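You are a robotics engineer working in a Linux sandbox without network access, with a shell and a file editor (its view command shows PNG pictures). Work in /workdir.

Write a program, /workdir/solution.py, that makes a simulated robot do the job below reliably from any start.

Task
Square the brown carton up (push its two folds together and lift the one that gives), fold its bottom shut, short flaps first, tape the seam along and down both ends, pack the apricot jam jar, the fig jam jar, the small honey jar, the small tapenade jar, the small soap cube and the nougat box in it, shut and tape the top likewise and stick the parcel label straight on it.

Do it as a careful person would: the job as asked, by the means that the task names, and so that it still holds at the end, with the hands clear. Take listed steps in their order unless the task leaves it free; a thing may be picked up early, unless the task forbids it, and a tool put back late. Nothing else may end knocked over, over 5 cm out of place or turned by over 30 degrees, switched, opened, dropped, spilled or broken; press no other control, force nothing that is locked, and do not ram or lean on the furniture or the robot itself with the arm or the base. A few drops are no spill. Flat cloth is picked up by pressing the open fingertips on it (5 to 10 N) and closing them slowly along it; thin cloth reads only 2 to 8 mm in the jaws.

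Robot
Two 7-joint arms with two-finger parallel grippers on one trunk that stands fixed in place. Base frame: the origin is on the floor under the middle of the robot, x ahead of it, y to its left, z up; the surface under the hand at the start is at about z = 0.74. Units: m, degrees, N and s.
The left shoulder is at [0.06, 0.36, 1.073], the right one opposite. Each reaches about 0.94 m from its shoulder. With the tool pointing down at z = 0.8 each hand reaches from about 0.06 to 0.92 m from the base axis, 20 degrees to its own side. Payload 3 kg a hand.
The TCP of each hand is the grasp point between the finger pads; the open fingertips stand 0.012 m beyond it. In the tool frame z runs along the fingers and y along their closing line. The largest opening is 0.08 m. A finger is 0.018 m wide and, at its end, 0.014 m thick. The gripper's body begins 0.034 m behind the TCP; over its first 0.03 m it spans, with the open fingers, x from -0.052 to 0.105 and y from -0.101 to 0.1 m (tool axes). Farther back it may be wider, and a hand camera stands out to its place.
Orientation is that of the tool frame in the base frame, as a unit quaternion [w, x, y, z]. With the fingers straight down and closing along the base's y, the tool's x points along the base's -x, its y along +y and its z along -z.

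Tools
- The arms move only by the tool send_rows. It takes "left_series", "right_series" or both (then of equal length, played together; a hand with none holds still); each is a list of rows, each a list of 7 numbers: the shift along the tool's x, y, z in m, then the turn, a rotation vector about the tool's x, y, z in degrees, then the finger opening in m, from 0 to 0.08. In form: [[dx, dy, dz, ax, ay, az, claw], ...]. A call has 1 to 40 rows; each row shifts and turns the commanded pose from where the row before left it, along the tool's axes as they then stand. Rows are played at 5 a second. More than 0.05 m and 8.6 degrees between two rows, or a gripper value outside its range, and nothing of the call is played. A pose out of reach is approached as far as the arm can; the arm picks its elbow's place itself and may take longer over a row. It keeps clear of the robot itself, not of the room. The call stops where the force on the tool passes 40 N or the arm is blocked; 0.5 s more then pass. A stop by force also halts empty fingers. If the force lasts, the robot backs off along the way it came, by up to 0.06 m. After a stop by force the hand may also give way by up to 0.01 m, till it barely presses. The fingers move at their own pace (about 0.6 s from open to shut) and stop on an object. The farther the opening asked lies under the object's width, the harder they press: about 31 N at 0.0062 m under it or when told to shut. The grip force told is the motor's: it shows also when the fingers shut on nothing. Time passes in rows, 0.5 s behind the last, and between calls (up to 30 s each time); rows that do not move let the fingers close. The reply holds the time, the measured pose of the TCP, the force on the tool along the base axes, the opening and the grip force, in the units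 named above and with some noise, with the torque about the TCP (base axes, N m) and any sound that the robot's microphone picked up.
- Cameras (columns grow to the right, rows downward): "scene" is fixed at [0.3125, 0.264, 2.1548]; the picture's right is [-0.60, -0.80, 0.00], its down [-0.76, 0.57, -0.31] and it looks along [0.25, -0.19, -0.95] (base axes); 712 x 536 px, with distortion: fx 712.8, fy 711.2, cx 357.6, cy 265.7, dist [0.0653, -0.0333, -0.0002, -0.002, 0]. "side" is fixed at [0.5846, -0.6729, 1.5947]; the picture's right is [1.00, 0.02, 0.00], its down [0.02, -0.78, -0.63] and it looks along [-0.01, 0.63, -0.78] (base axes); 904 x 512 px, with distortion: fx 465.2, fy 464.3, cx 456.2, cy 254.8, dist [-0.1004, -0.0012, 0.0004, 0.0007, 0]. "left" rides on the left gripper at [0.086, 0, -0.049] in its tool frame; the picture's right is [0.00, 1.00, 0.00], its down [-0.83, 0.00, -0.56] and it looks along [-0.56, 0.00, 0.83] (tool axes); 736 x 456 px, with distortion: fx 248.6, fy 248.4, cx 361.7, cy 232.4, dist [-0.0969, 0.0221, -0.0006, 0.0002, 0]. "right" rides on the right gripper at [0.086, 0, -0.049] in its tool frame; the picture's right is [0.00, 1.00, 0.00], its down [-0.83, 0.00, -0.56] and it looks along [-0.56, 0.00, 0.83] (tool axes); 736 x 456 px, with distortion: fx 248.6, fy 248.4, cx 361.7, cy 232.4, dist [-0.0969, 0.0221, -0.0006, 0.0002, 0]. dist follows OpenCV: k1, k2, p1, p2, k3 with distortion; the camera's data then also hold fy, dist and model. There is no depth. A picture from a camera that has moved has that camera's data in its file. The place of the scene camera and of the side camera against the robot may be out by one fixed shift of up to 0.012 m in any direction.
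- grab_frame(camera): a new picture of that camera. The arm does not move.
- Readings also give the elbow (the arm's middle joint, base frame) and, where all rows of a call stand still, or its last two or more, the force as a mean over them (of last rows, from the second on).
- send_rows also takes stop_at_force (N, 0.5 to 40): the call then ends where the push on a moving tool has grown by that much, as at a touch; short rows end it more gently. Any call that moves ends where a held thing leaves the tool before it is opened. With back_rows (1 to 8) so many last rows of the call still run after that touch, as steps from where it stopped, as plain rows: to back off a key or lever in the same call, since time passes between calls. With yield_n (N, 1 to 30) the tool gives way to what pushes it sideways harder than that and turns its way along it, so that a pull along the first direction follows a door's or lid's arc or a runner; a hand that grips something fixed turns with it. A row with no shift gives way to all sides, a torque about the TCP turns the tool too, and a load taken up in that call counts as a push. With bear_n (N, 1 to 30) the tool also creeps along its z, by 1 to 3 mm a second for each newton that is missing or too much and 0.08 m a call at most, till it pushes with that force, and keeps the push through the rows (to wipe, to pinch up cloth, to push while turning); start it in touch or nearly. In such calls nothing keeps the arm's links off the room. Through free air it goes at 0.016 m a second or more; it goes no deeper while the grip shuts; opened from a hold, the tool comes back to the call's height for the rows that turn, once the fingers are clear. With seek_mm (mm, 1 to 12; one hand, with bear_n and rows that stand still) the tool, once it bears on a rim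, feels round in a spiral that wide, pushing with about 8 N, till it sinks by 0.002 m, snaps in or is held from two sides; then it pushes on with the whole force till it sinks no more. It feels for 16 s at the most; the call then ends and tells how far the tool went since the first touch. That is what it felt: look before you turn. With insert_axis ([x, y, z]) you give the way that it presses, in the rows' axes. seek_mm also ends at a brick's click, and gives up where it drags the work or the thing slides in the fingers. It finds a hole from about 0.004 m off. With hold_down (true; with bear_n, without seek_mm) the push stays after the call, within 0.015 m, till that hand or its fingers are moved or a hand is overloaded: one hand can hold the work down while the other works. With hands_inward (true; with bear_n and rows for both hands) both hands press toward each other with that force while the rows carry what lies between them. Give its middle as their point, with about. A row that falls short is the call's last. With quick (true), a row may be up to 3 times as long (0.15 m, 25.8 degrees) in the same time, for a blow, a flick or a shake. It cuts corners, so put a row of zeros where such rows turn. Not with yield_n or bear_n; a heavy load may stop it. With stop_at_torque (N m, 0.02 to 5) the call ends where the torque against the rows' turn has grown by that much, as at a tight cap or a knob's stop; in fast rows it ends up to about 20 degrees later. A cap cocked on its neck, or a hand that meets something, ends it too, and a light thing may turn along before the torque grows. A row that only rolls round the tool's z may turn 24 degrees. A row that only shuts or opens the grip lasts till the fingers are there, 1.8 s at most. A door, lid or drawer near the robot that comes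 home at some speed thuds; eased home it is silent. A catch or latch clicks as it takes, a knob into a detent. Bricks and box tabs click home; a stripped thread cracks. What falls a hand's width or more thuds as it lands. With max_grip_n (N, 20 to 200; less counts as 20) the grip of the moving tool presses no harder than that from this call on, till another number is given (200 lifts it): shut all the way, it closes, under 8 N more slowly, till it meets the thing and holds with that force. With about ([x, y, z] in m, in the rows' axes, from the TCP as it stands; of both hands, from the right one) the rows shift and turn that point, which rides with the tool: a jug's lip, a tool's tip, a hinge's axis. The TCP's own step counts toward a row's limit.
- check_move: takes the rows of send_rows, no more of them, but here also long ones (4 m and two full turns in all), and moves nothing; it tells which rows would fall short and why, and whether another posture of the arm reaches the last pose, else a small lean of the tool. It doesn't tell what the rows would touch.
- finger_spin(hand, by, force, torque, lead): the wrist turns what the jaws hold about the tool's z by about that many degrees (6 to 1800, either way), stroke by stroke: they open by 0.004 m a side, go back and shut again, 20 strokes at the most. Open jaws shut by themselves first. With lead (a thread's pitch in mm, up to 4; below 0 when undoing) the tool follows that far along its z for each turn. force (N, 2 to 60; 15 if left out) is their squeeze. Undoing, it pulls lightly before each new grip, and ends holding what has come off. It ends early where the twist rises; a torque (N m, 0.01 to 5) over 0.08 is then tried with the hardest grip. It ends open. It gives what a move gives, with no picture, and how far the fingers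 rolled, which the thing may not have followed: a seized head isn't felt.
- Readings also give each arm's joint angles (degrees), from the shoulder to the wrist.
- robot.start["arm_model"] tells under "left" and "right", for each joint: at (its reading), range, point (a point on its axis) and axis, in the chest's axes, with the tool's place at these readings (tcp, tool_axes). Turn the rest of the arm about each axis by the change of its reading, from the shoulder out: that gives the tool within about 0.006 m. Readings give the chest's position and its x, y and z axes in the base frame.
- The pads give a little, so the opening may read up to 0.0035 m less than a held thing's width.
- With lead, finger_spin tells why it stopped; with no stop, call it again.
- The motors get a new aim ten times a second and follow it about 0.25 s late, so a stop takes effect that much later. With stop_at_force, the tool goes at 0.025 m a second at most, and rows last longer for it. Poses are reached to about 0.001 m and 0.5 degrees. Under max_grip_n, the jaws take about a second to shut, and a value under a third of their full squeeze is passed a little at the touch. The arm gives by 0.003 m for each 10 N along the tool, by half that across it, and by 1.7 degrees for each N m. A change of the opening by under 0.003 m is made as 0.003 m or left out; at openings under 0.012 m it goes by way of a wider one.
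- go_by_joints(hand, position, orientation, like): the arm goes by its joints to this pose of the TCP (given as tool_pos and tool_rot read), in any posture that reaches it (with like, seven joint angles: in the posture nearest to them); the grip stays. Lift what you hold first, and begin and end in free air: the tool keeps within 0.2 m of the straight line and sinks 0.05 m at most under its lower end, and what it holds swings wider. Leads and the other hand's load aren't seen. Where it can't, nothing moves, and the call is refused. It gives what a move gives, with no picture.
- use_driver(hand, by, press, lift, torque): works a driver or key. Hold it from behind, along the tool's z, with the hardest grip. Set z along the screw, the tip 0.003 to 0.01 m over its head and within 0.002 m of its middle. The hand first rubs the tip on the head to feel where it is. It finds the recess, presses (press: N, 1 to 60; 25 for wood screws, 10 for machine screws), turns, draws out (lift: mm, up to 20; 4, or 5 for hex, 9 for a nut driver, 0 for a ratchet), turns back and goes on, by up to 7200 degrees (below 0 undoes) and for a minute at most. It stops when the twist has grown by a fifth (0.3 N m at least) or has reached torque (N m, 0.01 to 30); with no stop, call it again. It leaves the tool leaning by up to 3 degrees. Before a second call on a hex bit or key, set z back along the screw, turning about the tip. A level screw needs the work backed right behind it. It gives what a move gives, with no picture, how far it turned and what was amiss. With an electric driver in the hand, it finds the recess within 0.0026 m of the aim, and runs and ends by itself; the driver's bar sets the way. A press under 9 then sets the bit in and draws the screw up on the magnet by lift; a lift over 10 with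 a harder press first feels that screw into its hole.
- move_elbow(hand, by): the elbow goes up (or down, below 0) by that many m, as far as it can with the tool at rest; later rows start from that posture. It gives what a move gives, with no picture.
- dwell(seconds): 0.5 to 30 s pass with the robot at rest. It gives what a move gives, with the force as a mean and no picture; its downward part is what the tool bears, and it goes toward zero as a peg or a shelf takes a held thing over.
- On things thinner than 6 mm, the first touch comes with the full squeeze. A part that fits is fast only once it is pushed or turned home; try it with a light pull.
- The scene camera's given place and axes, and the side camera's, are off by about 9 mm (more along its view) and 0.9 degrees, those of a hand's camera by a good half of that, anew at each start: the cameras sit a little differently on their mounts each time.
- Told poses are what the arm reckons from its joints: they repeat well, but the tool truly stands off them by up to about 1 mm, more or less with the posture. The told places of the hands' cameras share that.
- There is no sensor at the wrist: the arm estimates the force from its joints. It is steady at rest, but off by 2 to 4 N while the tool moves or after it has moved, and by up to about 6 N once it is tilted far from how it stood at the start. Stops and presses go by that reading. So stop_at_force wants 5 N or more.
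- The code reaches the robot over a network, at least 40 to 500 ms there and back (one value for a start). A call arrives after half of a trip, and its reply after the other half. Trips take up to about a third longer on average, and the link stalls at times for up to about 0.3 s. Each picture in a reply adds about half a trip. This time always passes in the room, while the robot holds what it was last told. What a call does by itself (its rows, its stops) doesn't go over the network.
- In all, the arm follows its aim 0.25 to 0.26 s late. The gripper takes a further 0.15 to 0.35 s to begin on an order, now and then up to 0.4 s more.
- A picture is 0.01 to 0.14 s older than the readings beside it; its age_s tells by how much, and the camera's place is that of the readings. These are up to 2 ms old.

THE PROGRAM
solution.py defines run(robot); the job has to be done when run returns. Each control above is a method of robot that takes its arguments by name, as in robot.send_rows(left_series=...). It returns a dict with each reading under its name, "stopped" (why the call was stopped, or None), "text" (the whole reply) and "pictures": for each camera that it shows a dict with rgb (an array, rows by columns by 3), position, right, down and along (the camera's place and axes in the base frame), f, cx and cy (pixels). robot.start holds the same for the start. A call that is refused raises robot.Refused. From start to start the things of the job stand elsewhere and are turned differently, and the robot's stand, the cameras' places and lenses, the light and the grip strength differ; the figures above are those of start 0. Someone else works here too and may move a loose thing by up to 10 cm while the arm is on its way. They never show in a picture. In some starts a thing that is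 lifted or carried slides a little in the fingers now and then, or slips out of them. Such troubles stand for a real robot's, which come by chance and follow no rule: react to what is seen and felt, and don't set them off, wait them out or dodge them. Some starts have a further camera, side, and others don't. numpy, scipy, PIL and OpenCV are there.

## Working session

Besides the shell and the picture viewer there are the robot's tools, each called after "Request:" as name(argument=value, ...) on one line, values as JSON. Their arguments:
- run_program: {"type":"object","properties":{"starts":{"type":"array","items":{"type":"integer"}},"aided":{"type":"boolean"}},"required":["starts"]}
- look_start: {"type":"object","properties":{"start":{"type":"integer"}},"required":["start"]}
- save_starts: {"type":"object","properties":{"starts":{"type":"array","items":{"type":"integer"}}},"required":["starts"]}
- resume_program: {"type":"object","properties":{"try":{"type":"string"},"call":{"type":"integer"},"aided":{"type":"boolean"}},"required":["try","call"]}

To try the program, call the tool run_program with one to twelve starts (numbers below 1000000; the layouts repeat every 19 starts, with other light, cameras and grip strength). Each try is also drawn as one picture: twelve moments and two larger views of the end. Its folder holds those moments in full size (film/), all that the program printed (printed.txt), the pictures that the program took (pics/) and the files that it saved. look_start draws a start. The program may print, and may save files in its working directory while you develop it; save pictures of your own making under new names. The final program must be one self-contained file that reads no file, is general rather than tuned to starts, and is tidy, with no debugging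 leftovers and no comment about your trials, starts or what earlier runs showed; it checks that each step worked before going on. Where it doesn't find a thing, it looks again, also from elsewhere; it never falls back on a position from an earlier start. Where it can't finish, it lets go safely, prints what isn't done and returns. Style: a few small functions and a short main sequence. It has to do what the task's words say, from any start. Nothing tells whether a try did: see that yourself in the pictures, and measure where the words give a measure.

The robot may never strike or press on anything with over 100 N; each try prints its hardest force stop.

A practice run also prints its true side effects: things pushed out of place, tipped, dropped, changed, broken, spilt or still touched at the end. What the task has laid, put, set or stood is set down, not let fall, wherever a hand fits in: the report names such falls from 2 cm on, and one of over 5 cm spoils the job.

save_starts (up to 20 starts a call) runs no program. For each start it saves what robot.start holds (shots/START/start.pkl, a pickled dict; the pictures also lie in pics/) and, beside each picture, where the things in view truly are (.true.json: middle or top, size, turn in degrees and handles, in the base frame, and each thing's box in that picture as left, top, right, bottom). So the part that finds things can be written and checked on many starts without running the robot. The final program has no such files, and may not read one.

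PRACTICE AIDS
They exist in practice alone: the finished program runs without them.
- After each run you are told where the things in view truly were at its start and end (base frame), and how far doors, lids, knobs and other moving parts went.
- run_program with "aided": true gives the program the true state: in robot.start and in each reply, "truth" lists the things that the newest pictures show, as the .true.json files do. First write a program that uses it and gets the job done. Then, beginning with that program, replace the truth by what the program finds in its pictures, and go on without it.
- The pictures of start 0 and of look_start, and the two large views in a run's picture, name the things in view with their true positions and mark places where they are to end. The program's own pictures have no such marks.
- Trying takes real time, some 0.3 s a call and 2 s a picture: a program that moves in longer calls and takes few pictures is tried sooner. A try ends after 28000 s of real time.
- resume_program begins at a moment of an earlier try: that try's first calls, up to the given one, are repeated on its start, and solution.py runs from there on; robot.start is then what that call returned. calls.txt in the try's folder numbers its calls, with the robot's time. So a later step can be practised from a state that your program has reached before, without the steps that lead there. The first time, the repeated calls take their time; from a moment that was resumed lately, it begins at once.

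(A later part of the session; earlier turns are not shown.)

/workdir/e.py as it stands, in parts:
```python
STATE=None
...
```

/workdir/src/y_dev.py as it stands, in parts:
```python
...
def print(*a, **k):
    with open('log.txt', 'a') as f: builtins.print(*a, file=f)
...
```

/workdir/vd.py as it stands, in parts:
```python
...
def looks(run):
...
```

Request:
run_program(starts=[59,61,63,65,67,64,57], aided=true)

```text
start 59: the program ran to its end; ended at 635 s after 184 calls; force stops 0; side effects: pc gun on the floor; picture: runs/065_start59/film.png
truly, at the start (base frame, m): brown carton middle [0.615, 0.085, 0.741], turned -81.0 degrees; apricot jam jar middle [0.788, 0.381, 0.774], turned -174.0 degrees; brown carton inside top [0.573, 0.078, 0.813], turned -81.0 degrees; fig jam jar middle [0.707, 0.372, 0.774], turned -174.0 degrees; small honey jar middle [0.798, 0.296, 0.774], turned -174.0 degrees; small tapenade jar middle [0.717, 0.287, 0.774], turned -174.0 degrees; small soap cube middle [0.779, 0.465, 0.767], turned -174.0 degrees; nougat box middle [0.697, 0.456, 0.765], turned -174.0 degrees; parcel label middle [0.715, -0.402, 0.815], turned -87.0 degrees; brown carton back bottom flap middle [0.556, -0.066, 0.75], turned to 0.0 degrees (shut 90.0, open 0.0); brown carton front bottom flap middle [0.533, 0.072, 0.741], turned to 0.0 degrees (shut 90.0, open 0.0); brown carton left bottom flap middle [0.531, 0.102, 0.747], turned to 0.0 degrees (shut 90.0, open 0.0); brown carton back wall middle [0.637, -0.053, 0.75], turned to 178.0 degrees (shut 90.0, open 0.0); goods tray middle [0.748, 0.376, 0.748], turned -174.0 degrees; brown carton left wall middle [0.61, 0.115, 0.747], turned to 2.0 degrees (shut 90.0, open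 0.0); brown carton back top flap middle [0.719, -0.039, 0.75], turned to 0.0 degrees (shut 90.0, open 0.0)
truly, at the end (base frame, m): brown carton middle [0.605, 0.067, 0.858], turned 176.0 degrees; apricot jam jar middle [0.788, 0.381, 0.774], turned -174.0 degrees; brown carton inside top [0.6, -0.004, 0.9], turned 176.0 degrees; fig jam jar middle [0.707, 0.372, 0.774], turned -174.0 degrees; small honey jar middle [0.798, 0.296, 0.774], turned -174.0 degrees; small tapenade jar middle [0.717, 0.287, 0.774], turned -174.0 degrees; small soap cube middle [0.779, 0.465, 0.767], turned -174.0 degrees; nougat box middle [0.697, 0.456, 0.765], turned -174.0 degrees; parcel label middle [0.715, -0.402, 0.815], turned -87.0 degrees; brown carton back bottom flap middle [0.594, -0.047, 0.927], turned to 52.0 degrees (shut 90.0, open 0.0); brown carton front bottom flap middle [0.603, 0.039, 0.927], turned to 51.9 degrees (shut 90.0, open 0.0); brown carton left bottom flap middle [0.665, -0.008, 0.903], turned to 88.0 degrees (shut 90.0, open 0.0); brown carton right bottom flap middle [0.533, -0.001, 0.903], turned to 88.0 degrees (shut 90.0, open 0.0); brown carton back wall middle [0.592, -0.075, 0.858], turned to 91.4 degrees (shut 90.0, open 0.0); brown carton left wall middle [0.7, -0.011, 0.858], turned to 88.6 degrees (shut 90.0, open 0.0); brown carton right wall middle [0.497, 0.002, 0.858], turned to 88.6 degrees (shut 90.0, open 0.0)
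truly, parts that move: brown carton back bottom flap turns from 90 (shut) to 0 (open) degrees: 0 at the start, -57.1 to 90.3 on the way, 52 at the end; brown carton front bottom flap turns from 90 (shut) to 0 (open) degrees: 0 at the start, -56.2 to 90 on the way, 51.9 at the end; brown carton left bottom flap turns from 90 (shut) to 0 (open) degrees: 0 at the start, 0 to 102.8 on the way, 88 at the end; brown carton back wall turns from 90 (shut) to 0 (open) degrees: 178 at the start, 45.9 to 178 on the way, 91.4 at the end; brown carton left wall turns from 90 (shut) to 0 (open) degrees: 2 at the start, 2 to 134.1 on the way, 88.6 at the end; brown carton back top flap turns from 90 (shut) to 0 (open) degrees: 0 at the start, 0 to 1 on the way, 1 at the end; brown carton left top flap turns from 90 (shut) to 0 (open) degrees: 0 at the start, 0 to 0 on the way, 0 at the end; brown carton front top flap turns from 90 (shut) to 0 (open) degrees: 0 at the start, 0 to 1.1 on the way, 1.1 at the end

start 61: the program ran to its end; ended at 613 s after 237 calls; force stops 0; side effects: none; picture: runs/065_start61/film.png
truly, at the start (base frame, m): brown carton middle [0.647, 0.027, 0.741], turned -119.0 degrees; apricot jam jar middle [0.744, 0.284, 0.774], turned 93.0 degrees; brown carton inside top [0.61, 0.047, 0.813], turned -119.0 degrees; fig jam jar middle [0.74, 0.366, 0.774], turned 93.0 degrees; small honey jar middle [0.659, 0.279, 0.774], turned 93.0 degrees; small tapenade jar middle [0.655, 0.361, 0.774], turned 93.0 degrees; small soap cube middle [0.829, 0.289, 0.767], turned 93.0 degrees; nougat box middle [0.825, 0.371, 0.765], turned 93.0 degrees; parcel label middle [0.67, -0.513, 0.815], turned -89.0 degrees; brown carton back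 top flap middle [0.653, -0.135, 0.75], turned to 0.0 degrees (shut 90.0, open 0.0); brown carton back wall middle [0.58, -0.096, 0.75], turned to 178.0 degrees (shut 90.0, open 0.0); brown carton right bottom flap middle [0.496, -0.084, 0.744], turned to -0.0 degrees (shut 90.0, open 0.0); brown carton back bottom flap middle [0.507, -0.056, 0.75], turned to 0.0 degrees (shut 90.0, open 0.0); green tape gun middle [0.674, -0.336, 0.769], turned -4.0 degrees; brown carton front top flap middle [0.72, -0.012, 0.741], turned to 0.0 degrees (shut 90.0, open 0.0); brown carton left top flap middle [0.731, 0.016, 0.747], turned to 0.0 degrees (shut 90.0, open 0.0)
truly, at the end (base frame, m): brown carton middle [0.602, 0.055, 0.858], turned 179.0 degrees; apricot jam jar middle [0.744, 0.284, 0.774], turned 93.0 degrees; brown carton inside top [0.601, -0.017, 0.9], turned 179.0 degrees; fig jam jar middle [0.74, 0.366, 0.774], turned 93.0 degrees; small honey jar middle [0.659, 0.279, 0.774], turned 93.0 degrees; small tapenade jar middle [0.655, 0.361, 0.774], turned 93.0 degrees; small soap cube middle [0.829, 0.289, 0.767], turned 93.0 degrees; nougat box middle [0.825, 0.371, 0.765], turned 93.0 degrees; parcel label middle [0.67, -0.513, 0.815], turned -89.0 degrees; brown carton back bottom flap middle [0.598, -0.053, 0.906], turned to 89.7 degrees (shut 90.0, open 0.0); brown carton back wall middle [0.598, -0.089, 0.858], turned to 90.8 degrees (shut 90.0, open 0.0); brown carton right bottom flap middle [0.534, -0.016, 0.902], turned to 89.7 degrees (shut 90.0, open 0.0); brown carton right wall middle [0.498, -0.015, 0.858], turned to 89.2 degrees (shut 90.0, open 0.0); brown carton front bottom flap middle [0.601, 0.019, 0.905], turned to 90.1 degrees (shut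 90.0, open 0.0); brown carton left bottom flap middle [0.666, -0.018, 0.902], turned to 89.7 degrees (shut 90.0, open 0.0); brown carton back top flap middle [0.598, -0.088, 0.775], turned to 0.9 degrees (shut 90.0, open 0.0)
truly, parts that move: brown carton back top flap turns from 90 (shut) to 0 (open) degrees: 0 at the start, 0 to 1.2 on the way, 0.9 at the end; brown carton back wall turns from 90 (shut) to 0 (open) degrees: 178 at the start, 46 to 178 on the way, 90.8 at the end; brown carton right bottom flap turns from 90 (shut) to 0 (open) degrees: -0 at the start, -0 to 102.8 on the way, 89.7 at the end; brown carton back bottom flap turns from 90 (shut) to 0 (open) degrees: 0 at the start, -58 to 90.3 on the way, 89.7 at the end; brown carton front top flap turns from 90 (shut) to 0 (open) degrees: 0 at the start, 0 to 0.2 on the way, 0.2 at the end; brown carton left top flap turns from 90 (shut) to 0 (open) degrees: 0 at the start, 0 to 0 on the way, 0 at the end; brown carton left bottom flap turns from 90 (shut) to 0 (open) degrees: 0 at the start, 0 to 102.8 on the way, 89.7 at the end; brown carton front bottom flap turns from 90 (shut) to 0 (open) degrees: 0 at the start, -56.2 to 90.3 on the way, 90.1 at the end

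start 63: the program ran to its end; ended at 429 s after 166 calls; force stops 0; side effects: none; picture: runs/065_start63/film.png
truly, at the start (base frame, m): brown carton middle [0.562, -0.103, 0.741], turned -71.0 degrees; apricot jam jar middle [0.667, 0.182, 0.774], turned 12.0 degrees; brown carton inside top [0.523, -0.117, 0.813], turned -71.0 degrees; fig jam jar middle [0.747, 0.199, 0.774], turned 12.0 degrees; small honey jar middle [0.649, 0.265, 0.774], turned 12.0 degrees; small tapenade jar middle [0.729, 0.282, 0.774], turned 12.0 degrees; small soap cube middle [0.685, 0.099, 0.767], turned 12.0 degrees; nougat box middle [0.765, 0.116, 0.765], turned 12.0 degrees; parcel label middle [0.653, -0.568, 0.815], turned -73.0 degrees; brown carton front bottom flap middle [0.484, -0.13, 0.741], turned to 0.0 degrees (shut 90.0, open 0.0); brown carton back wall middle [0.608, -0.235, 0.75], turned to 178.0 degrees (shut 90.0, open 0.0); brown carton back bottom flap middle [0.53, -0.262, 0.75], turned to 0.0 degrees (shut 90.0, open 0.0); brown carton left bottom flap middle [0.477, -0.101, 0.747], turned to 0.0 degrees (shut 90.0, open 0.0); brown carton left wall middle [0.552, -0.075, 0.747], turned to 2.0 degrees (shut 90.0, open 0.0); brown carton right bottom flap middle [0.543, -0.29, 0.744], turned to -0.0 degrees (shut 90.0, open 0.0); brown carton front top flap middle [0.641, -0.076, 0.741], turned to 0.0 degrees (shut 90.0, open 0.0)
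truly, at the end (base frame, m): brown carton middle [0.604, -0.007, 0.858], turned 177.0 degrees; apricot jam jar middle [0.667, 0.182, 0.774], turned 12.0 degrees; brown carton inside top [0.6, -0.078, 0.9], turned 177.0 degrees; fig jam jar middle [0.747, 0.199, 0.774], turned 12.0 degrees; small honey jar middle [0.649, 0.265, 0.774], turned 12.0 degrees; small tapenade jar middle [0.729, 0.282, 0.774], turned 12.0 degrees; small soap cube middle [0.685, 0.099, 0.767], turned 12.0 degrees; nougat box middle [0.765, 0.116, 0.765], turned 12.0 degrees; parcel label middle [0.653, -0.568, 0.815], turned -73.0 degrees; brown carton back bottom flap middle [0.598, -0.114, 0.905], turned to 90.1 degrees (shut 90.0, open 0.0); brown carton right bottom flap middle [0.534, -0.075, 0.902], turned to 89.9 degrees (shut 90.0, open 0.0); brown carton back wall middle [0.596, -0.15, 0.858], turned to 90.2 degrees (shut 90.0, open 0.0); brown carton right wall middle [0.499, -0.073, 0.858], turned to 89.8 degrees (shut 90.0, open 0.0); brown carton front bottom flap middle [0.602, -0.042, 0.905], turned to 90.3 degrees (shut 90.0, open 0.0); brown carton left bottom flap middle [0.666, -0.081, 0.902], turned to 89.9 degrees (shut 90.0, open 0.0); brown carton back top flap middle [0.596, -0.149, 0.775], turned to 1.0 degrees (shut 90.0, open 0.0)
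truly, parts that move: brown carton front bottom flap turns from 90 (shut) to 0 (open) degrees: 0 at the start, -56.7 to 90.3 on the way, 90.3 at the end; brown carton back wall turns from 90 (shut) to 0 (open) degrees: 178 at the start, 45.9 to 178 on the way, 90.2 at the end; brown carton back bottom flap turns from 90 (shut) to 0 (open) degrees: 0 at the start, -57.6 to 90.3 on the way, 90.1 at the end; brown carton left bottom flap turns from 90 (shut) to 0 (open) degrees: 0 at the start, 0 to 102.6 on the way, 89.9 at the end; brown carton left wall turns from 90 (shut) to 0 (open) degrees: 2 at the start, 2 to 134.1 on the way, 89.8 at the end; brown carton right bottom flap turns from 90 (shut) to 0 (open) degrees: -0 at the start, -0 to 102.8 on the way, 89.9 at the end; brown carton front top flap turns from 90 (shut) to 0 (open) degrees: 0 at the start, 0 to 0.9 on the way, 0.9 at the end; brown carton back top flap turns from 90 (shut) to 0 (open) degrees: 0 at the start, 0 to 1 on the way, 1 at the end

start 65: the program ran to its end; ended at 512 s after 209 calls; force stops 0; side effects: none; picture: runs/065_start65/film.png
truly, at the start (base frame, m): apricot jam jar middle [0.632, 0.468, 0.774], turned -106.0 degrees; brown carton inside top [0.646, 0.152, 0.813], turned -126.0 degrees; fig jam jar middle [0.61, 0.389, 0.774], turned -106.0 degrees; small honey jar middle [0.714, 0.445, 0.774], turned -106.0 degrees; small tapenade jar middle [0.692, 0.366, 0.774], turned -106.0 degrees; small soap cube middle [0.55, 0.491, 0.767], turned -106.0 degrees; nougat box middle [0.528, 0.412, 0.765], turned -106.0 degrees; parcel label middle [0.689, -0.404, 0.815], turned -97.0 degrees; brown carton right bottom flap middle [0.516, 0.036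, 0.744], turned to -0.0 degrees (shut 90.0, open 0.0); brown carton right wall middle [0.581, -0.011, 0.744], turned to 2.0 degrees (shut 90.0, open 0.0); brown carton back bottom flap middle [0.531, 0.062, 0.75], turned to 0.0 degrees (shut 90.0, open 0.0); brown carton back wall middle [0.598, 0.014, 0.75], turned to 178.0 degrees (shut 90.0, open 0.0); brown carton right top flap middle [0.645, -0.057, 0.744], turned to -0.0 degrees (shut 90.0, open 0.0); brown carton back top flap middle [0.665, -0.035, 0.75], turned to 0.0 degrees (shut 90.0, open 0.0); green tape gun middle [0.635, -0.243, 0.769], turned 4.0 degrees; brown carton front bottom flap middle [0.613, 0.176, 0.741], turned to 0.0 degrees (shut 90.0, open 0.0)
truly, at the end (base frame, m): brown carton middle [0.686, 0.04, 0.858], turned 163.0 degrees; apricot jam jar middle [0.632, 0.468, 0.774], turned -106.0 degrees; brown carton inside top [0.664, -0.028, 0.9], turned 163.0 degrees; fig jam jar middle [0.61, 0.389, 0.774], turned -106.0 degrees; small honey jar middle [0.714, 0.445, 0.774], turned -106.0 degrees; small tapenade jar middle [0.692, 0.366, 0.774], turned -106.0 degrees; small soap cube middle [0.55, 0.491, 0.767], turned -106.0 degrees; nougat box middle [0.528, 0.412, 0.765], turned -106.0 degrees; parcel label middle [0.689, -0.404, 0.815], turned -97.0 degrees; brown carton left bottom flap middle [0.726, -0.047, 0.903], turned to 87.9 degrees (shut 90.0, open 0.0); brown carton back bottom flap middle [0.649, -0.069, 0.927], turned to 52.3 degrees (shut 90.0, open 0.0); brown carton left wall middle [0.76, -0.058, 0.858], turned to 88.7 degrees (shut 90.0, open 0.0); brown carton front bottom flap middle [0.677, 0.013, 0.927], turned to 52.2 degrees (shut 90.0, open 0.0); brown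 carton back wall middle [0.64, -0.096, 0.858], turned to 91.3 degrees (shut 90.0, open 0.0); carton leaflet middle [0.942, -0.167, 0.873], turned -88.0 degrees; brown carton right bottom flap middle [0.6, -0.009, 0.903], turned to 87.9 degrees (shut 90.0, open 0.0)
truly, parts that move: brown carton right bottom flap turns from 90 (shut) to 0 (open) degrees: -0 at the start, -0 to 102.5 on the way, 87.9 at the end; brown carton right wall turns from 90 (shut) to 0 (open) degrees: 2 at the start, 2 to 134 on the way, 88.7 at the end; brown carton back bottom flap turns from 90 (shut) to 0 (open) degrees: 0 at the start, -57.3 to 90.3 on the way, 52.3 at the end; brown carton back wall turns from 90 (shut) to 0 (open) degrees: 178 at the start, 46 to 178 on the way, 91.3 at the end; brown carton right top flap turns from 90 (shut) to 0 (open) degrees: -0 at the start, -0 to -0 on the way, 0 at the end; brown carton back top flap turns from 90 (shut) to 0 (open) degrees: 0 at the start, 0 to 1.2 on the way, 1.2 at the end; brown carton front bottom flap turns from 90 (shut) to 0 (open) degrees: 0 at the start, -56.8 to 90.4 on the way, 52.2 at the end; brown carton left bottom flap turns from 90 (shut) to 0 (open) degrees: 0 at the start, 0 to 102.8 on the way, 87.9 at the end

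start 67: the program ran to its end; ended at 469 s after 168 calls; force stops 0; side effects: none; picture: runs/065_start67/film.png
truly, at the start (base frame, m): brown carton middle [0.607, 0.088, 0.741], turned -99.0 degrees; apricot jam jar middle [0.74, 0.41, 0.774], turned -137.0 degrees; brown carton inside top [0.566, 0.094, 0.813], turned -99.0 degrees; fig jam jar middle [0.68, 0.355, 0.774], turned -137.0 degrees; small honey jar middle [0.798, 0.348, 0.774], turned -137.0 degrees; small tapenade jar middle [0.737, 0.292, 0.774], turned -137.0 degrees; small soap cube middle [0.683, 0.473, 0.767], turned -137.0 degrees; nougat box middle [0.622, 0.417, 0.765], turned -137.0 degrees; parcel label middle [0.636, -0.415, 0.815], turned -82.0 degrees; brown carton back top flap middle [0.667, -0.064, 0.75], turned to 0.0 degrees (shut 90.0, open 0.0); brown carton back wall middle [0.585, -0.051, 0.75], turned to 178.0 degrees (shut 90.0, open 0.0); brown carton right wall middle [0.58, -0.081, 0.744], turned to 2.0 degrees (shut 90.0, open 0.0); brown carton front top flap middle [0.689, 0.074, 0.741], turned to 0.0 degrees (shut 90.0, open 0.0); green tape gun middle [0.609, -0.227, 0.769], turned -9.0 degrees; brown carton left top flap middle [0.69, 0.105, 0.747], turned to 0.0 degrees (shut 90.0, open 0.0); brown carton back bottom flap middle [0.503, -0.038, 0.75], turned to 0.0 degrees (shut 90.0, open 0.0)
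truly, at the end (base frame, m): brown carton middle [0.6, 0.062, 0.858], turned 178.0 degrees; apricot jam jar middle [0.74, 0.41, 0.774], turned -137.0 degrees; brown carton inside top [0.597, -0.01, 0.9], turned 178.0 degrees; fig jam jar middle [0.68, 0.355, 0.774], turned -137.0 degrees; small honey jar middle [0.798, 0.348, 0.774], turned -137.0 degrees; small tapenade jar middle [0.737, 0.292, 0.774], turned -137.0 degrees; small soap cube middle [0.683, 0.473, 0.767], turned -137.0 degrees; nougat box middle [0.622, 0.417, 0.765], turned -137.0 degrees; parcel label middle [0.636, -0.415, 0.815], turned -82.0 degrees; brown carton back bottom flap middle [0.594, -0.046, 0.905], turned to 90.0 degrees (shut 90.0, open 0.0); brown carton back wall middle [0.593, -0.081, 0.858], turned to 90.6 degrees (shut 90.0, open 0.0); brown carton right bottom flap middle [0.53, -0.008, 0.902], turned to 89.9 degrees (shut 90.0, open 0.0); brown carton front bottom flap middle [0.598, 0.026, 0.905], turned to 90.2 degrees (shut 90.0, open 0.0); brown carton right wall middle [0.495, -0.006, 0.858], turned to 89.4 degrees (shut 90.0, open 0.0); green tape gun middle [0.611, -0.223, 0.769], turned -8.0 degrees; brown carton left bottom flap middle [0.662, -0.012, 0.902], turned to 89.9 degrees (shut 90.0, open 0.0)
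truly, parts that move: brown carton back top flap turns from 90 (shut) to 0 (open) degrees: 0 at the start, -0.1 to 1 on the way, 1 at the end; brown carton back wall turns from 90 (shut) to 0 (open) degrees: 178 at the start, 46 to 178 on the way, 90.6 at the end; brown carton right wall turns from 90 (shut) to 0 (open) degrees: 2 at the start, 2 to 134.1 on the way, 89.4 at the end; brown carton front top flap turns from 90 (shut) to 0 (open) degrees: 0 at the start, 0 to 0.3 on the way, 0.3 at the end; brown carton left top flap turns from 90 (shut) to 0 (open) degrees: 0 at the start, 0 to 0 on the way, 0 at the end; brown carton back bottom flap turns from 90 (shut) to 0 (open) degrees: 0 at the start, -56.7 to 90.3 on the way, 90 at the end; brown carton left bottom flap turns from 90 (shut) to 0 (open) degrees: 0 at the start, 0 to 102.6 on the way, 89.9 at the end; brown carton front bottom flap turns from 90 (shut) to 0 (open) degrees: 0 at the start, -55 to 90.4 on the way, 90.2 at the end

start 64: the program ran to its end; ended at 448 s after 165 calls; force stops 0; side effects: none; picture: runs/065_start64/film.png
truly, at the start (base frame, m): brown carton middle [0.631, 0.037, 0.741], turned -103.0 degrees; apricot jam jar middle [0.714, 0.342, 0.774], turned -22.0 degrees; brown carton inside top [0.59, 0.046, 0.813], turned -103.0 degrees; fig jam jar middle [0.79, 0.311, 0.774], turned -22.0 degrees; small honey jar middle [0.746, 0.421, 0.774], turned -22.0 degrees; small tapenade jar middle [0.822, 0.39, 0.774], turned -22.0 degrees; small soap cube middle [0.682, 0.263, 0.767], turned -22.0 degrees; nougat box middle [0.758, 0.233, 0.765], turned -22.0 degrees; parcel label middle [0.714, -0.51, 0.815], turned -90.0 degrees; brown carton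 back wall middle [0.599, -0.1, 0.75], turned to 178.0 degrees (shut 90.0, open 0.0); brown carton back bottom flap middle [0.518, -0.081, 0.75], turned to 0.0 degrees (shut 90.0, open 0.0); brown carton back top flap middle [0.679, -0.118, 0.75], turned to 0.0 degrees (shut 90.0, open 0.0); brown carton left bottom flap middle [0.56, 0.084, 0.747], turned to 0.0 degrees (shut 90.0, open 0.0); green tape gun middle [0.659, -0.355, 0.769], turned 0.0 degrees; goods tray middle [0.752, 0.327, 0.748], turned -22.0 degrees; brown carton front bottom flap middle [0.55, 0.056, 0.741], turned to 0.0 degrees (shut 90.0, open 0.0)
truly, at the end (base frame, m): brown carton middle [0.61, 0.051, 0.858], turned 179.0 degrees; apricot jam jar middle [0.714, 0.342, 0.774], turned -22.0 degrees; brown carton inside top [0.609, -0.02, 0.9], turned 179.0 degrees; fig jam jar middle [0.79, 0.311, 0.774], turned -22.0 degrees; small honey jar middle [0.746, 0.421, 0.774], turned -22.0 degrees; small tapenade jar middle [0.822, 0.39, 0.774], turned -22.0 degrees; small soap cube middle [0.682, 0.263, 0.767], turned -22.0 degrees; nougat box middle [0.758, 0.233, 0.765], turned -22.0 degrees; parcel label middle [0.714, -0.51, 0.815], turned -90.0 degrees; brown carton back bottom flap middle [0.607, -0.056, 0.905], turned to 90.0 degrees (shut 90.0, open 0.0); brown carton right bottom flap middle [0.542, -0.02, 0.902], turned to 89.7 degrees (shut 90.0, open 0.0); brown carton back wall middle [0.606, -0.092, 0.858], turned to 90.7 degrees (shut 90.0, open 0.0); brown carton right wall middle [0.507, -0.019, 0.858], turned to 89.3 degrees (shut 90.0, open 0.0); brown carton front bottom flap middle [0.61, 0.016, 0.905], turned to 90.0 degrees (shut 90.0, open 0.0); brown carton left bottom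 flap middle [0.674, -0.021, 0.902], turned to 89.7 degrees (shut 90.0, open 0.0); brown carton back top flap middle [0.606, -0.091, 0.775], turned to 0.9 degrees (shut 90.0, open 0.0)
truly, parts that move: brown carton back wall turns from 90 (shut) to 0 (open) degrees: 178 at the start, 45.9 to 178 on the way, 90.7 at the end; brown carton back bottom flap turns from 90 (shut) to 0 (open) degrees: 0 at the start, -56.7 to 90.4 on the way, 90 at the end; brown carton back top flap turns from 90 (shut) to 0 (open) degrees: 0 at the start, 0 to 0.9 on the way, 0.9 at the end; brown carton left bottom flap turns from 90 (shut) to 0 (open) degrees: 0 at the start, 0 to 102.6 on the way, 89.7 at the end; brown carton front bottom flap turns from 90 (shut) to 0 (open) degrees: 0 at the start, -56.5 to 90 on the way, 90 at the end; brown carton left wall turns from 90 (shut) to 0 (open) degrees: 2 at the start, 2 to 134.1 on the way, 89.3 at the end; brown carton right bottom flap turns from 90 (shut) to 0 (open) degrees: -0 at the start, -0 to 102.8 on the way, 89.7 at the end; brown carton right wall turns from 90 (shut) to 0 (open) degrees: 2 at the start, 2 to 90 on the way, 89.3 at the end

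start 57: the program ran to its end; ended at 456 s after 165 calls; force stops 0; side effects: none; picture: runs/065_start57/film.png
truly, at the start (base frame, m): brown carton middle [0.552, 0.057, 0.741], turned -55.0 degrees; apricot jam jar middle [0.734, 0.365, 0.774], turned -134.0 degrees; brown carton inside top [0.517, 0.033, 0.813], turned -55.0 degrees; fig jam jar middle [0.677, 0.305, 0.774], turned -134.0 degrees; small honey jar middle [0.796, 0.306, 0.774], turned -134.0 degrees; small tapenade jar middle [0.739, 0.247, 0.774], turned -134.0 degrees; small soap cube middle [0.673, 0.423, 0.767], turned -134.0 degrees; nougat box middle [0.616, 0.364, 0.765], turned -134.0 degrees; parcel label middle [0.62, -0.454, 0.815], turned -99.0 degrees; brown carton front bottom flap middle [0.484, 0.009, 0.741], turned to 0.0 degrees (shut 90.0, open 0.0); brown carton left bottom flap middle [0.469, 0.036, 0.747], turned to 0.0 degrees (shut 90.0, open 0.0); brown carton back bottom flap middle [0.564, -0.105, 0.75], turned to 0.0 degrees (shut 90.0, open 0.0); brown carton left wall middle [0.534, 0.081, 0.747], turned to 2.0 degrees (shut 90.0, open 0.0); brown carton right bottom flap middle [0.584, -0.128, 0.744], turned to -0.0 degrees (shut 90.0, open 0.0); brown carton back wall middle [0.632, -0.058, 0.75], turned to 178.0 degrees (shut 90.0, open 0.0); brown carton left top flap middle [0.599, 0.127, 0.747], turned to 0.0 degrees (shut 90.0, open 0.0)
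truly, at the end (base frame, m): brown carton middle [0.602, 0.054, 0.858], turned 178.0 degrees; apricot jam jar middle [0.734, 0.365, 0.774], turned -134.0 degrees; brown carton inside top [0.6, -0.017, 0.9], turned 178.0 degrees; fig jam jar middle [0.677, 0.305, 0.774], turned -134.0 degrees; small honey jar middle [0.796, 0.306, 0.774], turned -134.0 degrees; small tapenade jar middle [0.739, 0.247, 0.774], turned -134.0 degrees; small soap cube middle [0.673, 0.423, 0.767], turned -134.0 degrees; nougat box middle [0.616, 0.364, 0.765], turned -134.0 degrees; parcel label middle [0.62, -0.454, 0.815], turned -99.0 degrees; brown carton back bottom flap middle [0.598, -0.054, 0.905], turned to 90.2 degrees (shut 90.0, open 0.0); brown carton back wall middle [0.597, -0.089, 0.858], turned to 90.6 degrees (shut 90.0, open 0.0); brown carton right bottom flap middle [0.534, -0.016, 0.902], turned to 89.9 degrees (shut 90.0, open 0.0); brown carton right wall middle [0.498, -0.014, 0.858], turned to 89.4 degrees (shut 90.0, open 0.0); brown carton front bottom flap middle [0.601, 0.019, 0.905], turned to 90.2 degrees (shut 90.0, open 0.0); green tape gun middle [0.606, -0.291, 0.769], turned -5.0 degrees; brown carton left bottom flap middle [0.666, -0.019, 0.902], turned to 89.9 degrees (shut 90.0, open 0.0)
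truly, parts that move: brown carton front bottom flap turns from 90 (shut) to 0 (open) degrees: 0 at the start, -57.3 to 90.3 on the way, 90.2 at the end; brown carton left bottom flap turns from 90 (shut) to 0 (open) degrees: 0 at the start, 0 to 102.7 on the way, 89.9 at the end; brown carton back bottom flap turns from 90 (shut) to 0 (open) degrees: 0 at the start, -57.4 to 90.3 on the way, 90.2 at the end; brown carton left wall turns from 90 (shut) to 0 (open) degrees: 2 at the start, 2 to 134.3 on the way, 89.4 at the end; brown carton right bottom flap turns from 90 (shut) to 0 (open) degrees: -0 at the start, -0 to 102.9 on the way, 89.9 at the end; brown carton back wall turns from 90 (shut) to 0 (open) degrees: 178 at the start, 45.7 to 178 on the way, 90.6 at the end; brown carton left top flap turns from 90 (shut) to 0 (open) degrees: 0 at the start, 0 to 0.1 on the way, 0.1 at the end; brown carton front top flap turns from 90 (shut) to 0 (open) degrees: 0 at the start, 0 to 0.8 on the way, 0.8 at the end
```

```bash
cd /workdir; cat > T <<'E'
#!/bin/bash
# T run: the tape runs in short
sed -n '/^== 3 /,$p' runs/$1/log.txt | grep -aE "^[^#]|STOP|rip|snap|thud" | sed -E 's/ STATE.*//; s/\| th.* in / in /; s/^(#[0-9]+ [a-z_]+) .* F ([^|]*).*(NOTE|STOP)/\1 F \2/; s/   > //; s/ 0\./ ./g; s/(\.[0-9][0-9])[0-9]+/\1/g' | cut -c1-${2:-110} | tr '\n' ';' | sed -E 's/;(gun seen|== |[0-9]+ see_carton|Trouble|FAILED)/\n\1/g'; echo
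E
chmod +x T; for s in 63 67 61; do echo "-- $s"; ./T 065_start$s; done
```

```text
-- 63
== 3 shut and tape the bottom t=233.7
99 see_carton 600,-76,-3 (90, 90, 90, 90)  in 601,-78,900 y177 [0.45] 1s;101 find tape gun 603,-404,2 n0 true 603,-404,769 y1 t0 [0.92] 5s;#102 grip_gun |r 557,-423,968 e -1,-1,-1 F -0,-1,-0  in 601,-78,900 y177;#103 grip_gun |r 558,-423,769 e -0,-1,-0 F 0,-1,1  in 601,-78,900 y177;#104 grip_gun |r 558,-423,769 e 0,-1,0 F 1,-2,4 w 22.0  in 601,-78,900 y177
gun seen 49,1,-15 .85; true slip 5,-0,-0 grip 22.0
gun seen 38,4,-11 .78; true slip 5,-0,1 grip 21.6;press 130,40 True;twist 0 40;twist 3 45;twist 6 49;twist 9 48;twist 12 57;twist 15 67;#124 roll F 4,4,-2 w 28.8  in 599,-78,900 y177  ['rip']
gun seen -3,-16,-46 .56; true slip -3,-0,-0 grip 21.9;#129 roll F -1,5,6 w 22.0  in 600,-78,900 y177  ['rip'];press 29,28 False;#131 roll F -1,6,6 w 22.0  in 600,-78,900 y177  ['rip, rip'];#133 roll F -2,4,3 w 22.2  in 600,-78,900 y177  ['rip, rip, rip, rip, rip'];#134 roll F -2,4,2 w 22.2  in 600,-78,900 y177  ['rip'];#141 roll F -6,5,-1 w 22.0  in 602,-78,900 y177  ['rip'];press 77,32 False;#144 roll F -6,5,-2 w 22.4  in 603,-78,901 y177  ['rip'];#146 roll F -1,6,-0 w 22.8  in 600,-78,900 y177  ['snap'];155 find tape gun 606,-403,3 n0 true 605,-402,769 y2 t0 [0.92] 4s
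159 see_carton 599,-79,-3 (90, 90, 52, 52)  in 600,-78,900 y177 [0.47, .49] 2s;left 132,129,134,134,132,135,132,131,131,131,129,125,123,126;right 134,137,133,130,133,133,127,129,128,129,127,125,123,125;left 82,87,82,86,85,88;right 72,71,74,70,71,72
165 see_carton 599,-79,-3 (90, 90, 90, 90)  in 600,-78,900 y177 [0.46] 1s;
-- 67
== 3 shut and tape the bottom t=251.1
97 see_carton 597,-9,-3 (90, 90, 90, 90)  in 597,-10,900 y178 [0.46] 1s;99 find tape gun 610,-227,-8 n0 true 609,-227,769 y-9 t0 [0.93] 5s;#100 grip_gun |r 561,-235,968 e -1,2,-1 F 3,-1,1  in 597,-10,900 y178;#101 grip_gun |r 562,-235,768 e -0,2,-1 F 1,-2,-1  in 597,-10,900 y178;#102 grip_gun |r 562,-235,768 e -1,2,-1 F 2,-0,-1 w 22.1  in 597,-10,900 y178
gun seen 44,-10,-5 .85; true slip 4,-1,-0 grip 21.1
gun seen 27,2,-8 .81; true slip 2,-1,-0 grip 20.7;press 130,52 False;twist 0 57;twist 3 50;twist 6 59;twist 9 58;twist 12 70;#124 roll F 6,-0,-3 w 27.2  in 596,-10,900 y178  ['rip']
gun seen -14,-7,-40 .58; true slip -3,-1,-0 grip 20.9;#130 roll F 0,0,4 w 22.1  in 596,-10,900 y178  ['rip'];press 42,32 False;#132 roll F 1,1,6 w 22.1  in 596,-10,900 y178  ['rip, rip'];#134 roll F 1,-2,1 w 22.1  in 596,-10,900 y178  ['rip, rip, rip, rip, rip'];#135 roll F 0,-1,1 w 22.1  in 596,-10,900 y178  ['rip'];#142 roll F -4,0,-3 w 22.1  in 599,-10,900 y178  ['rip'];press 102,30 True;#147 roll F -3,0,-5 w 22.7  in 599,-10,901 y178  ['rip'];#149 roll F -1,-0,-2 w 23.0  in 597,-10,900 y178  ['snap'];158 find tape gun 612,-224,-7 n0 true 611,-223,769 y-8 t0 [0.93] 4s
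161 see_carton 596,-9,-3 (90, 90, 52, 52)  in 597,-10,900 y178 [0.5, .55] 2s;left 142,145,160,161,157,156,154,156,149,155,153,151,151,155;right 144,140,154,156,154,155,150,150,148,147,144,144,144,146;left 78,76,80,80,83,82;right 98,101,97,98,94,97
167 see_carton 596,-9,-3 (90, 90, 90, 90)  in 597,-10,900 y178 [0.5] 1s;
-- 61
== 3 shut and tape the bottom t=229.2
93 see_carton 600,-14,-2 (90, 90, 90, 90)  in 600,-15,900 y178 [0.41] 1s;95 find tape gun 676,-336,-3 n0 true 674,-336,769 y-4 t0 [0.89] 5s;#96 grip_gun |r 630,-349,969 e -0,1,0 F 2,-0,-2  in 600,-15,900 y178;#97 grip_gun |r 630,-350,769 e 0,0,0 F 1,0,-1  in 600,-15,900 y178;#98 grip_gun |r 630,-350,770 e -0,0,1 F -1,-0,-0 w 22.0  in 600,-15,900 y178
gun seen 65,-8,-5 .79; true slip 6,1,-0 grip 19.9
gun seen 91,-0,4 .73; true slip 5,1,-0 grip 19.9;press 130,46 True;twist 0 54;twist 3 46;twist 6 41;twist 9 56;twist 12 54;twist 15 61;#120 roll F 1,-6,-14 w 29.1  in 599,-16,900 y178  ['rip']
gun seen -10,6,-57 .47; true slip -2,1,-0 grip 19.5;press 68,29 False;#131 roll F -3,-5,-9 w 22.2  in 600,-16,900 y178  ['snap, rip, rip'];#133 roll F -4,-5,-13 w 22.0  in 600,-16,900 y178  ['snap'];press 109,33 False;155 find tape gun 676,-335,-2 n0 true 675,-335,769 y-3 t0 [0.87] 4s
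158 see_carton 599,-17,-2 (90, 90, 90, 90)  in 600,-17,900 y179 [0.54, .5] 2s;left 2,1,1,-0,3,0,159,160,118,143,1,-0,-0,1;right 1,-1,2,1,1,-2,136,123,128,133,-3,-1,-1,-1;left 0,1,0,0,0,0;right 100,106,94,97,96,94
171 see_carton 600,-16,-2 (90, 90, 90, 90)  in 600,-17,900 y179 [0.38] 0s;173 find tape gun 676,-335,-2 n0 true 675,-335,769 y-3 t0 [0.86] 3s;#174 grip_gun |r 629,-349,969 e -0,0,-0 F 1,1,-0  in 600,-17,900 y179;#175 grip_gun |r 629,-349,768 e -1,-0,-1 F 0,0,-2  in 600,-17,900 y179;#176 grip_gun |r 629,-349,768 e -1,-0,-1 F -1,0,-0 w 22.0  in 600,-17,900 y179
gun seen 58,-14,-5 .77; true slip 5,-1,-0 grip 19.7
gun seen 82,-17,4 .72; true slip 4,-1,-0 grip 19.9;press 130,48 True;twist 0 50;twist 3 48;twist 6 56;twist 9 57;twist 12 60;twist 15 70;#197 roll F 2,-5,-14 w 28.7  in 599,-18,900 y179  ['rip']
gun seen -1,-9,-41 .44; true slip -2,-1,0 grip 19.7;#202 roll F -3,-6,-8 w 22.0  in 599,-18,900 y179  ['rip'];press 37,25 False;#204 roll F -1,-5,-5 w 22.0  in 599,-18,900 y179  ['rip, rip'];#206 roll F -4,-5,-8 w 22.0  in 599,-17,900 y179  ['rip, rip, rip, rip, rip'];#207 roll F -3,-6,-9 w 22.0  in 599,-17,900 y179  ['rip'];#215 roll F -7,-5,-13 w 22.0  in 602,-16,900 y179  ['rip'];press 60,32 False;#216 roll F -7,-5,-13 w 22.2  in 602,-17,901 y179  ['rip, rip'];#218 roll F -4,-4,-14 w 23.0  in 601,-17,900 y179  ['snap'];227 find tape gun 678,-333,-2 n0 true 676,-333,769 y-2 t0 [0.84] 3s
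230 see_carton 600,-17,-2 (90, 90, 52, 52)  in 601,-17,900 y179 [0.46, .5] 2s;left 140,122,149,151,154,152,151,157,149,150,150,150,151,152;right 129,124,137,129,139,129,126,131,131,126,143,138,138,135;left 77,76,75,76,76,76;right 95,100,97,98,99,93
236 see_carton 600,-17,-1 (90, 90, 90, 90)  in 601,-17,900 y179 [0.46] 1s;
```

```bash
cd /workdir && grep -n "def on_handle" -A1 src_05*/c_box.py src_06*/c_box.py | grep placed; grep -n "^ROLLER" src_0*/c_box.py; grep -a -h "true slip" runs/06[23]_start6*/log.txt | head -12; python - <<'E'
import json,numpy as np
for s in (63,67,61):
  for l in open(f'runs/065_start{s}/looks.jsonl'):
    d=json.loads(l); g=d['truth'].get('green tape gun')
    if g and 88<d['call']<107: print(s,d['call'],d['tag'],g['centre'],g['handles'],g['yaw'],np.round(d['pose'][1][:3],4))
E
sed -i 's/"^\[^#\]|STOP|rip|snap|thud"/"^[^#]|STOP|NOTE"/' T; for s in 59 65; do echo "-- $s"; ./T 065_start$s | cut -c1-900; done
```

```text
src_059/c_box.py-239-    return placed((-0.046 if face > 0 else -0.054, -0.016 * face, TABLE + 0.029), gun)[0, 0], down(gun[2])
src_062/c_box.py-240-    return placed((-0.046, -0.016, TABLE + 0.029), gun)[0, 0], down(gun[2])
src_063/c_box.py-240-    return placed((-0.046, -0.016, TABLE + 0.029), gun)[0, 0], down(gun[2])
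src_064/c_box.py-254-    return placed((-0.046, -0.016, TABLE + 0.029), gun)[0, 0], down(gun[2])
src_056/c_box.py:240:ROLLER = vec(-0.188, -0.034, 0.0)       # the gun's roller, seen from the hand that holds it
src_059/c_box.py:234:ROLLER = vec(-0.188, -0.034, 0.0)       # the gun's roller, seen from the hand that holds it
src_062/c_box.py:235:ROLLER = vec(-0.188, -0.034, 0.0)       # the gun's roller, seen from the hand that holds it
src_063/c_box.py:235:ROLLER = vec(-0.188, -0.034, 0.0)       # the gun's roller, seen from the hand that holds it
src_064/c_box.py:247:ROLLER = vec(-0.188, -0.034, 0.0)       # the gun's roller, seen from the hand that holds it
63 106 see_gun [0.602, -0.404, 0.769] [[0.509, -0.424, 0.769]] 2.0 [ 0.5579 -0.4228  0.769 ]
67 104 see_gun [0.609, -0.224, 0.769] [[0.514, -0.229, 0.769]] -8.0 [ 0.5616 -0.2351  0.7681]
61 100 see_gun [0.674, -0.335, 0.769] [[0.58, -0.348, 0.769]] -3.0 [ 0.6296 -0.3499  0.7696]
61 103 see_gun [0.806, -0.021, 0.988] [[0.805, -0.021, 1.083]] 177.0 [ 0.7965 -0.0214  1.0345]
-- 59
== 3 shut and tape the bottom t=236.2
97 see_carton 600,-4,-2 (90, 90, 90, 90)  in 603,-6,900 y177 [0.45] 1s;99 find tape gun 674,-232,7 n0 true 675,-232,769 y6 t0 [0.87] 6s
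gun seen 61,-17,-14 .83; true slip 5,-1,-0 grip 21.1
gun seen 32,-5,-15 .78; true slip 4,-2,-1 grip 20.4;press 128,40 True;twist 0 41;twist 3 33;twist 6 43;twist 9 46;twist 12 47;twist 15 53;#121 roll F 4,-0,-8 w 29.0  in 602,-6,900 y178  ['rip']
gun seen 105,21,162 .54; true slip -4,-1,-0 grip 21.0;press 0,52 True
Trouble: the tape gun is caught;#127 run F 0,0,-7 w 22.0  in 602,-6,900 y178  ['snap'];#129 run F 1,2,2 w 22.0  in 602,-5,900 y178  ['right hand out of reach, approached as far as the arm can: row 
Trouble: a pose was out of reach;#132 let_go |r 674,-223,952 e 0,-0,192 F 2,1,-8 w 22.0  in row 1 (right hand): the force on the tool changed b;#134 let_go F 1,1,-8 w 42.9  in 600,-4,900 y176  ['right hand out of reach, approached as far as the arm can: ;137 find tape gun 656,-261,-113 n3 true 654,-258,789 y-112 t90 [0.26, .27, .54, .76] 23s;topple {1: (array([   .65,   -0.26, -112.01]), np.float32(0.53)), -1: (array([   .65,   -0.26 , -113.06]), np.;145 find tape gun 598,-245,-104 n3 true 596,-243,789 y-104 t90 [0.23, .17, .56, .24, .23, .54, .72] 32s;topple {1: (array([  .61  ,  -0.24, -99.24]), np.float32(0.48)), -1: (array([   .59,   -0.24, -104.46 ]), np.f;153 find tape gun 569,-239,-79 n2 true 536,-237,789 y-95 t90 [0.27, .16, .63, .27, .23, .6] 23s;topple {1: (array([  .56,  -0.23, -78.97]), np.float32(0.59)), -1: (array([  .53,  -0.23, -92.60]), np.float32;161 find tape gun 489,-
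FAILED the tape gun is nowhere to be seen;Stopped, as the tape gun is nowhere to be seen. Not done: shut and tape the bottom;
-- 65
== 3 shut and tape the bottom t=226.8
97 see_carton 597,-12,-2 (90, 90, 90, 90)  in 596,-15,900 y178 [0.39] 1s;99 find tape gun 637,-243,5 n0 true 635,-243,769 y4 t0 [0.87] 5s
gun seen 96,-23,7 .78; true slip 7,-1,-0 grip 21.2
gun seen 28,3,-13 .70; true slip 5,-1,1 grip 21.1;#115 roll F 7,-1,-3 w 22.4  in 596,-15,900 y178  ['rip'];press 130,49 False;twist 0 59;twist 3 61;#119 roll F 7,-0,-1 w 23.6  in 596,-15,900 y178  ['rip']
gun seen 27,-14,-55 .64; true slip 4,-0,0 grip 20.6;press 119,28 False;#133 roll F 4,-0,3 w 22.4  in 596,-15,900 y178  ['snap'];press 120,3 False;156 find tape gun 628,-243,4 n0 true 626,-244,769 y3 t0 [0.88] 5s
159 see_carton 666,-29,-17 (90, 90, 52, 52)  in 666,-29,900 y163 [0.43, .6] 2s;left 9,9,4,12,2,14,1,13,2,12,10,15,10,10;right -1,6,-0,-0,3,3,11,10,3,1,-1,0,1,1;left 0,-0,0,0,-0,0;right 85,67,79,61,76,59
172 see_carton 666,-28,-17 (90, 90, 90, 90)  in 664,-29,900 y163 [0.45] 1s;174 find tape gun 628,-244,4 n0 true 626,-244,769 y3 t0 [0.88] 4s
gun seen 61,-24,-11 .79; true slip 6,-1,0 grip 20.7;#180 run |r 614,-227,903 e -129,37,-87 F 0,0,1 w .0  in row 15 (right hand): the held thing left the tool; the
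Trouble: stopped in row 15 (right hand): the held thing left the tool; the commanded pose is now the measured ;187 find tape gun 604,-228,-23 n0 true 602,-227,769 y-24 t0 [0.88] 3s;196 find tape gun 628,-243,4 n0 true 626,-243,769 y3 t0 [0.86] 3s
199 see_carton 662,-29,-18 (90, 90, 52, 52)  in 664,-28,900 y163 [0.36, .54] 1s;left 8,7,2,8,4,16,6,18,11,17,10,13,13,15;right 3,2,0,-0,3,2,6,6,1,-1,2,-0,1,-1;left -0,-0,1,1,1,1;right 100,86,95,76,95,71
FAILED two attempts;Stopped, as two attempts. Not done: shut and tape the bottom;
```

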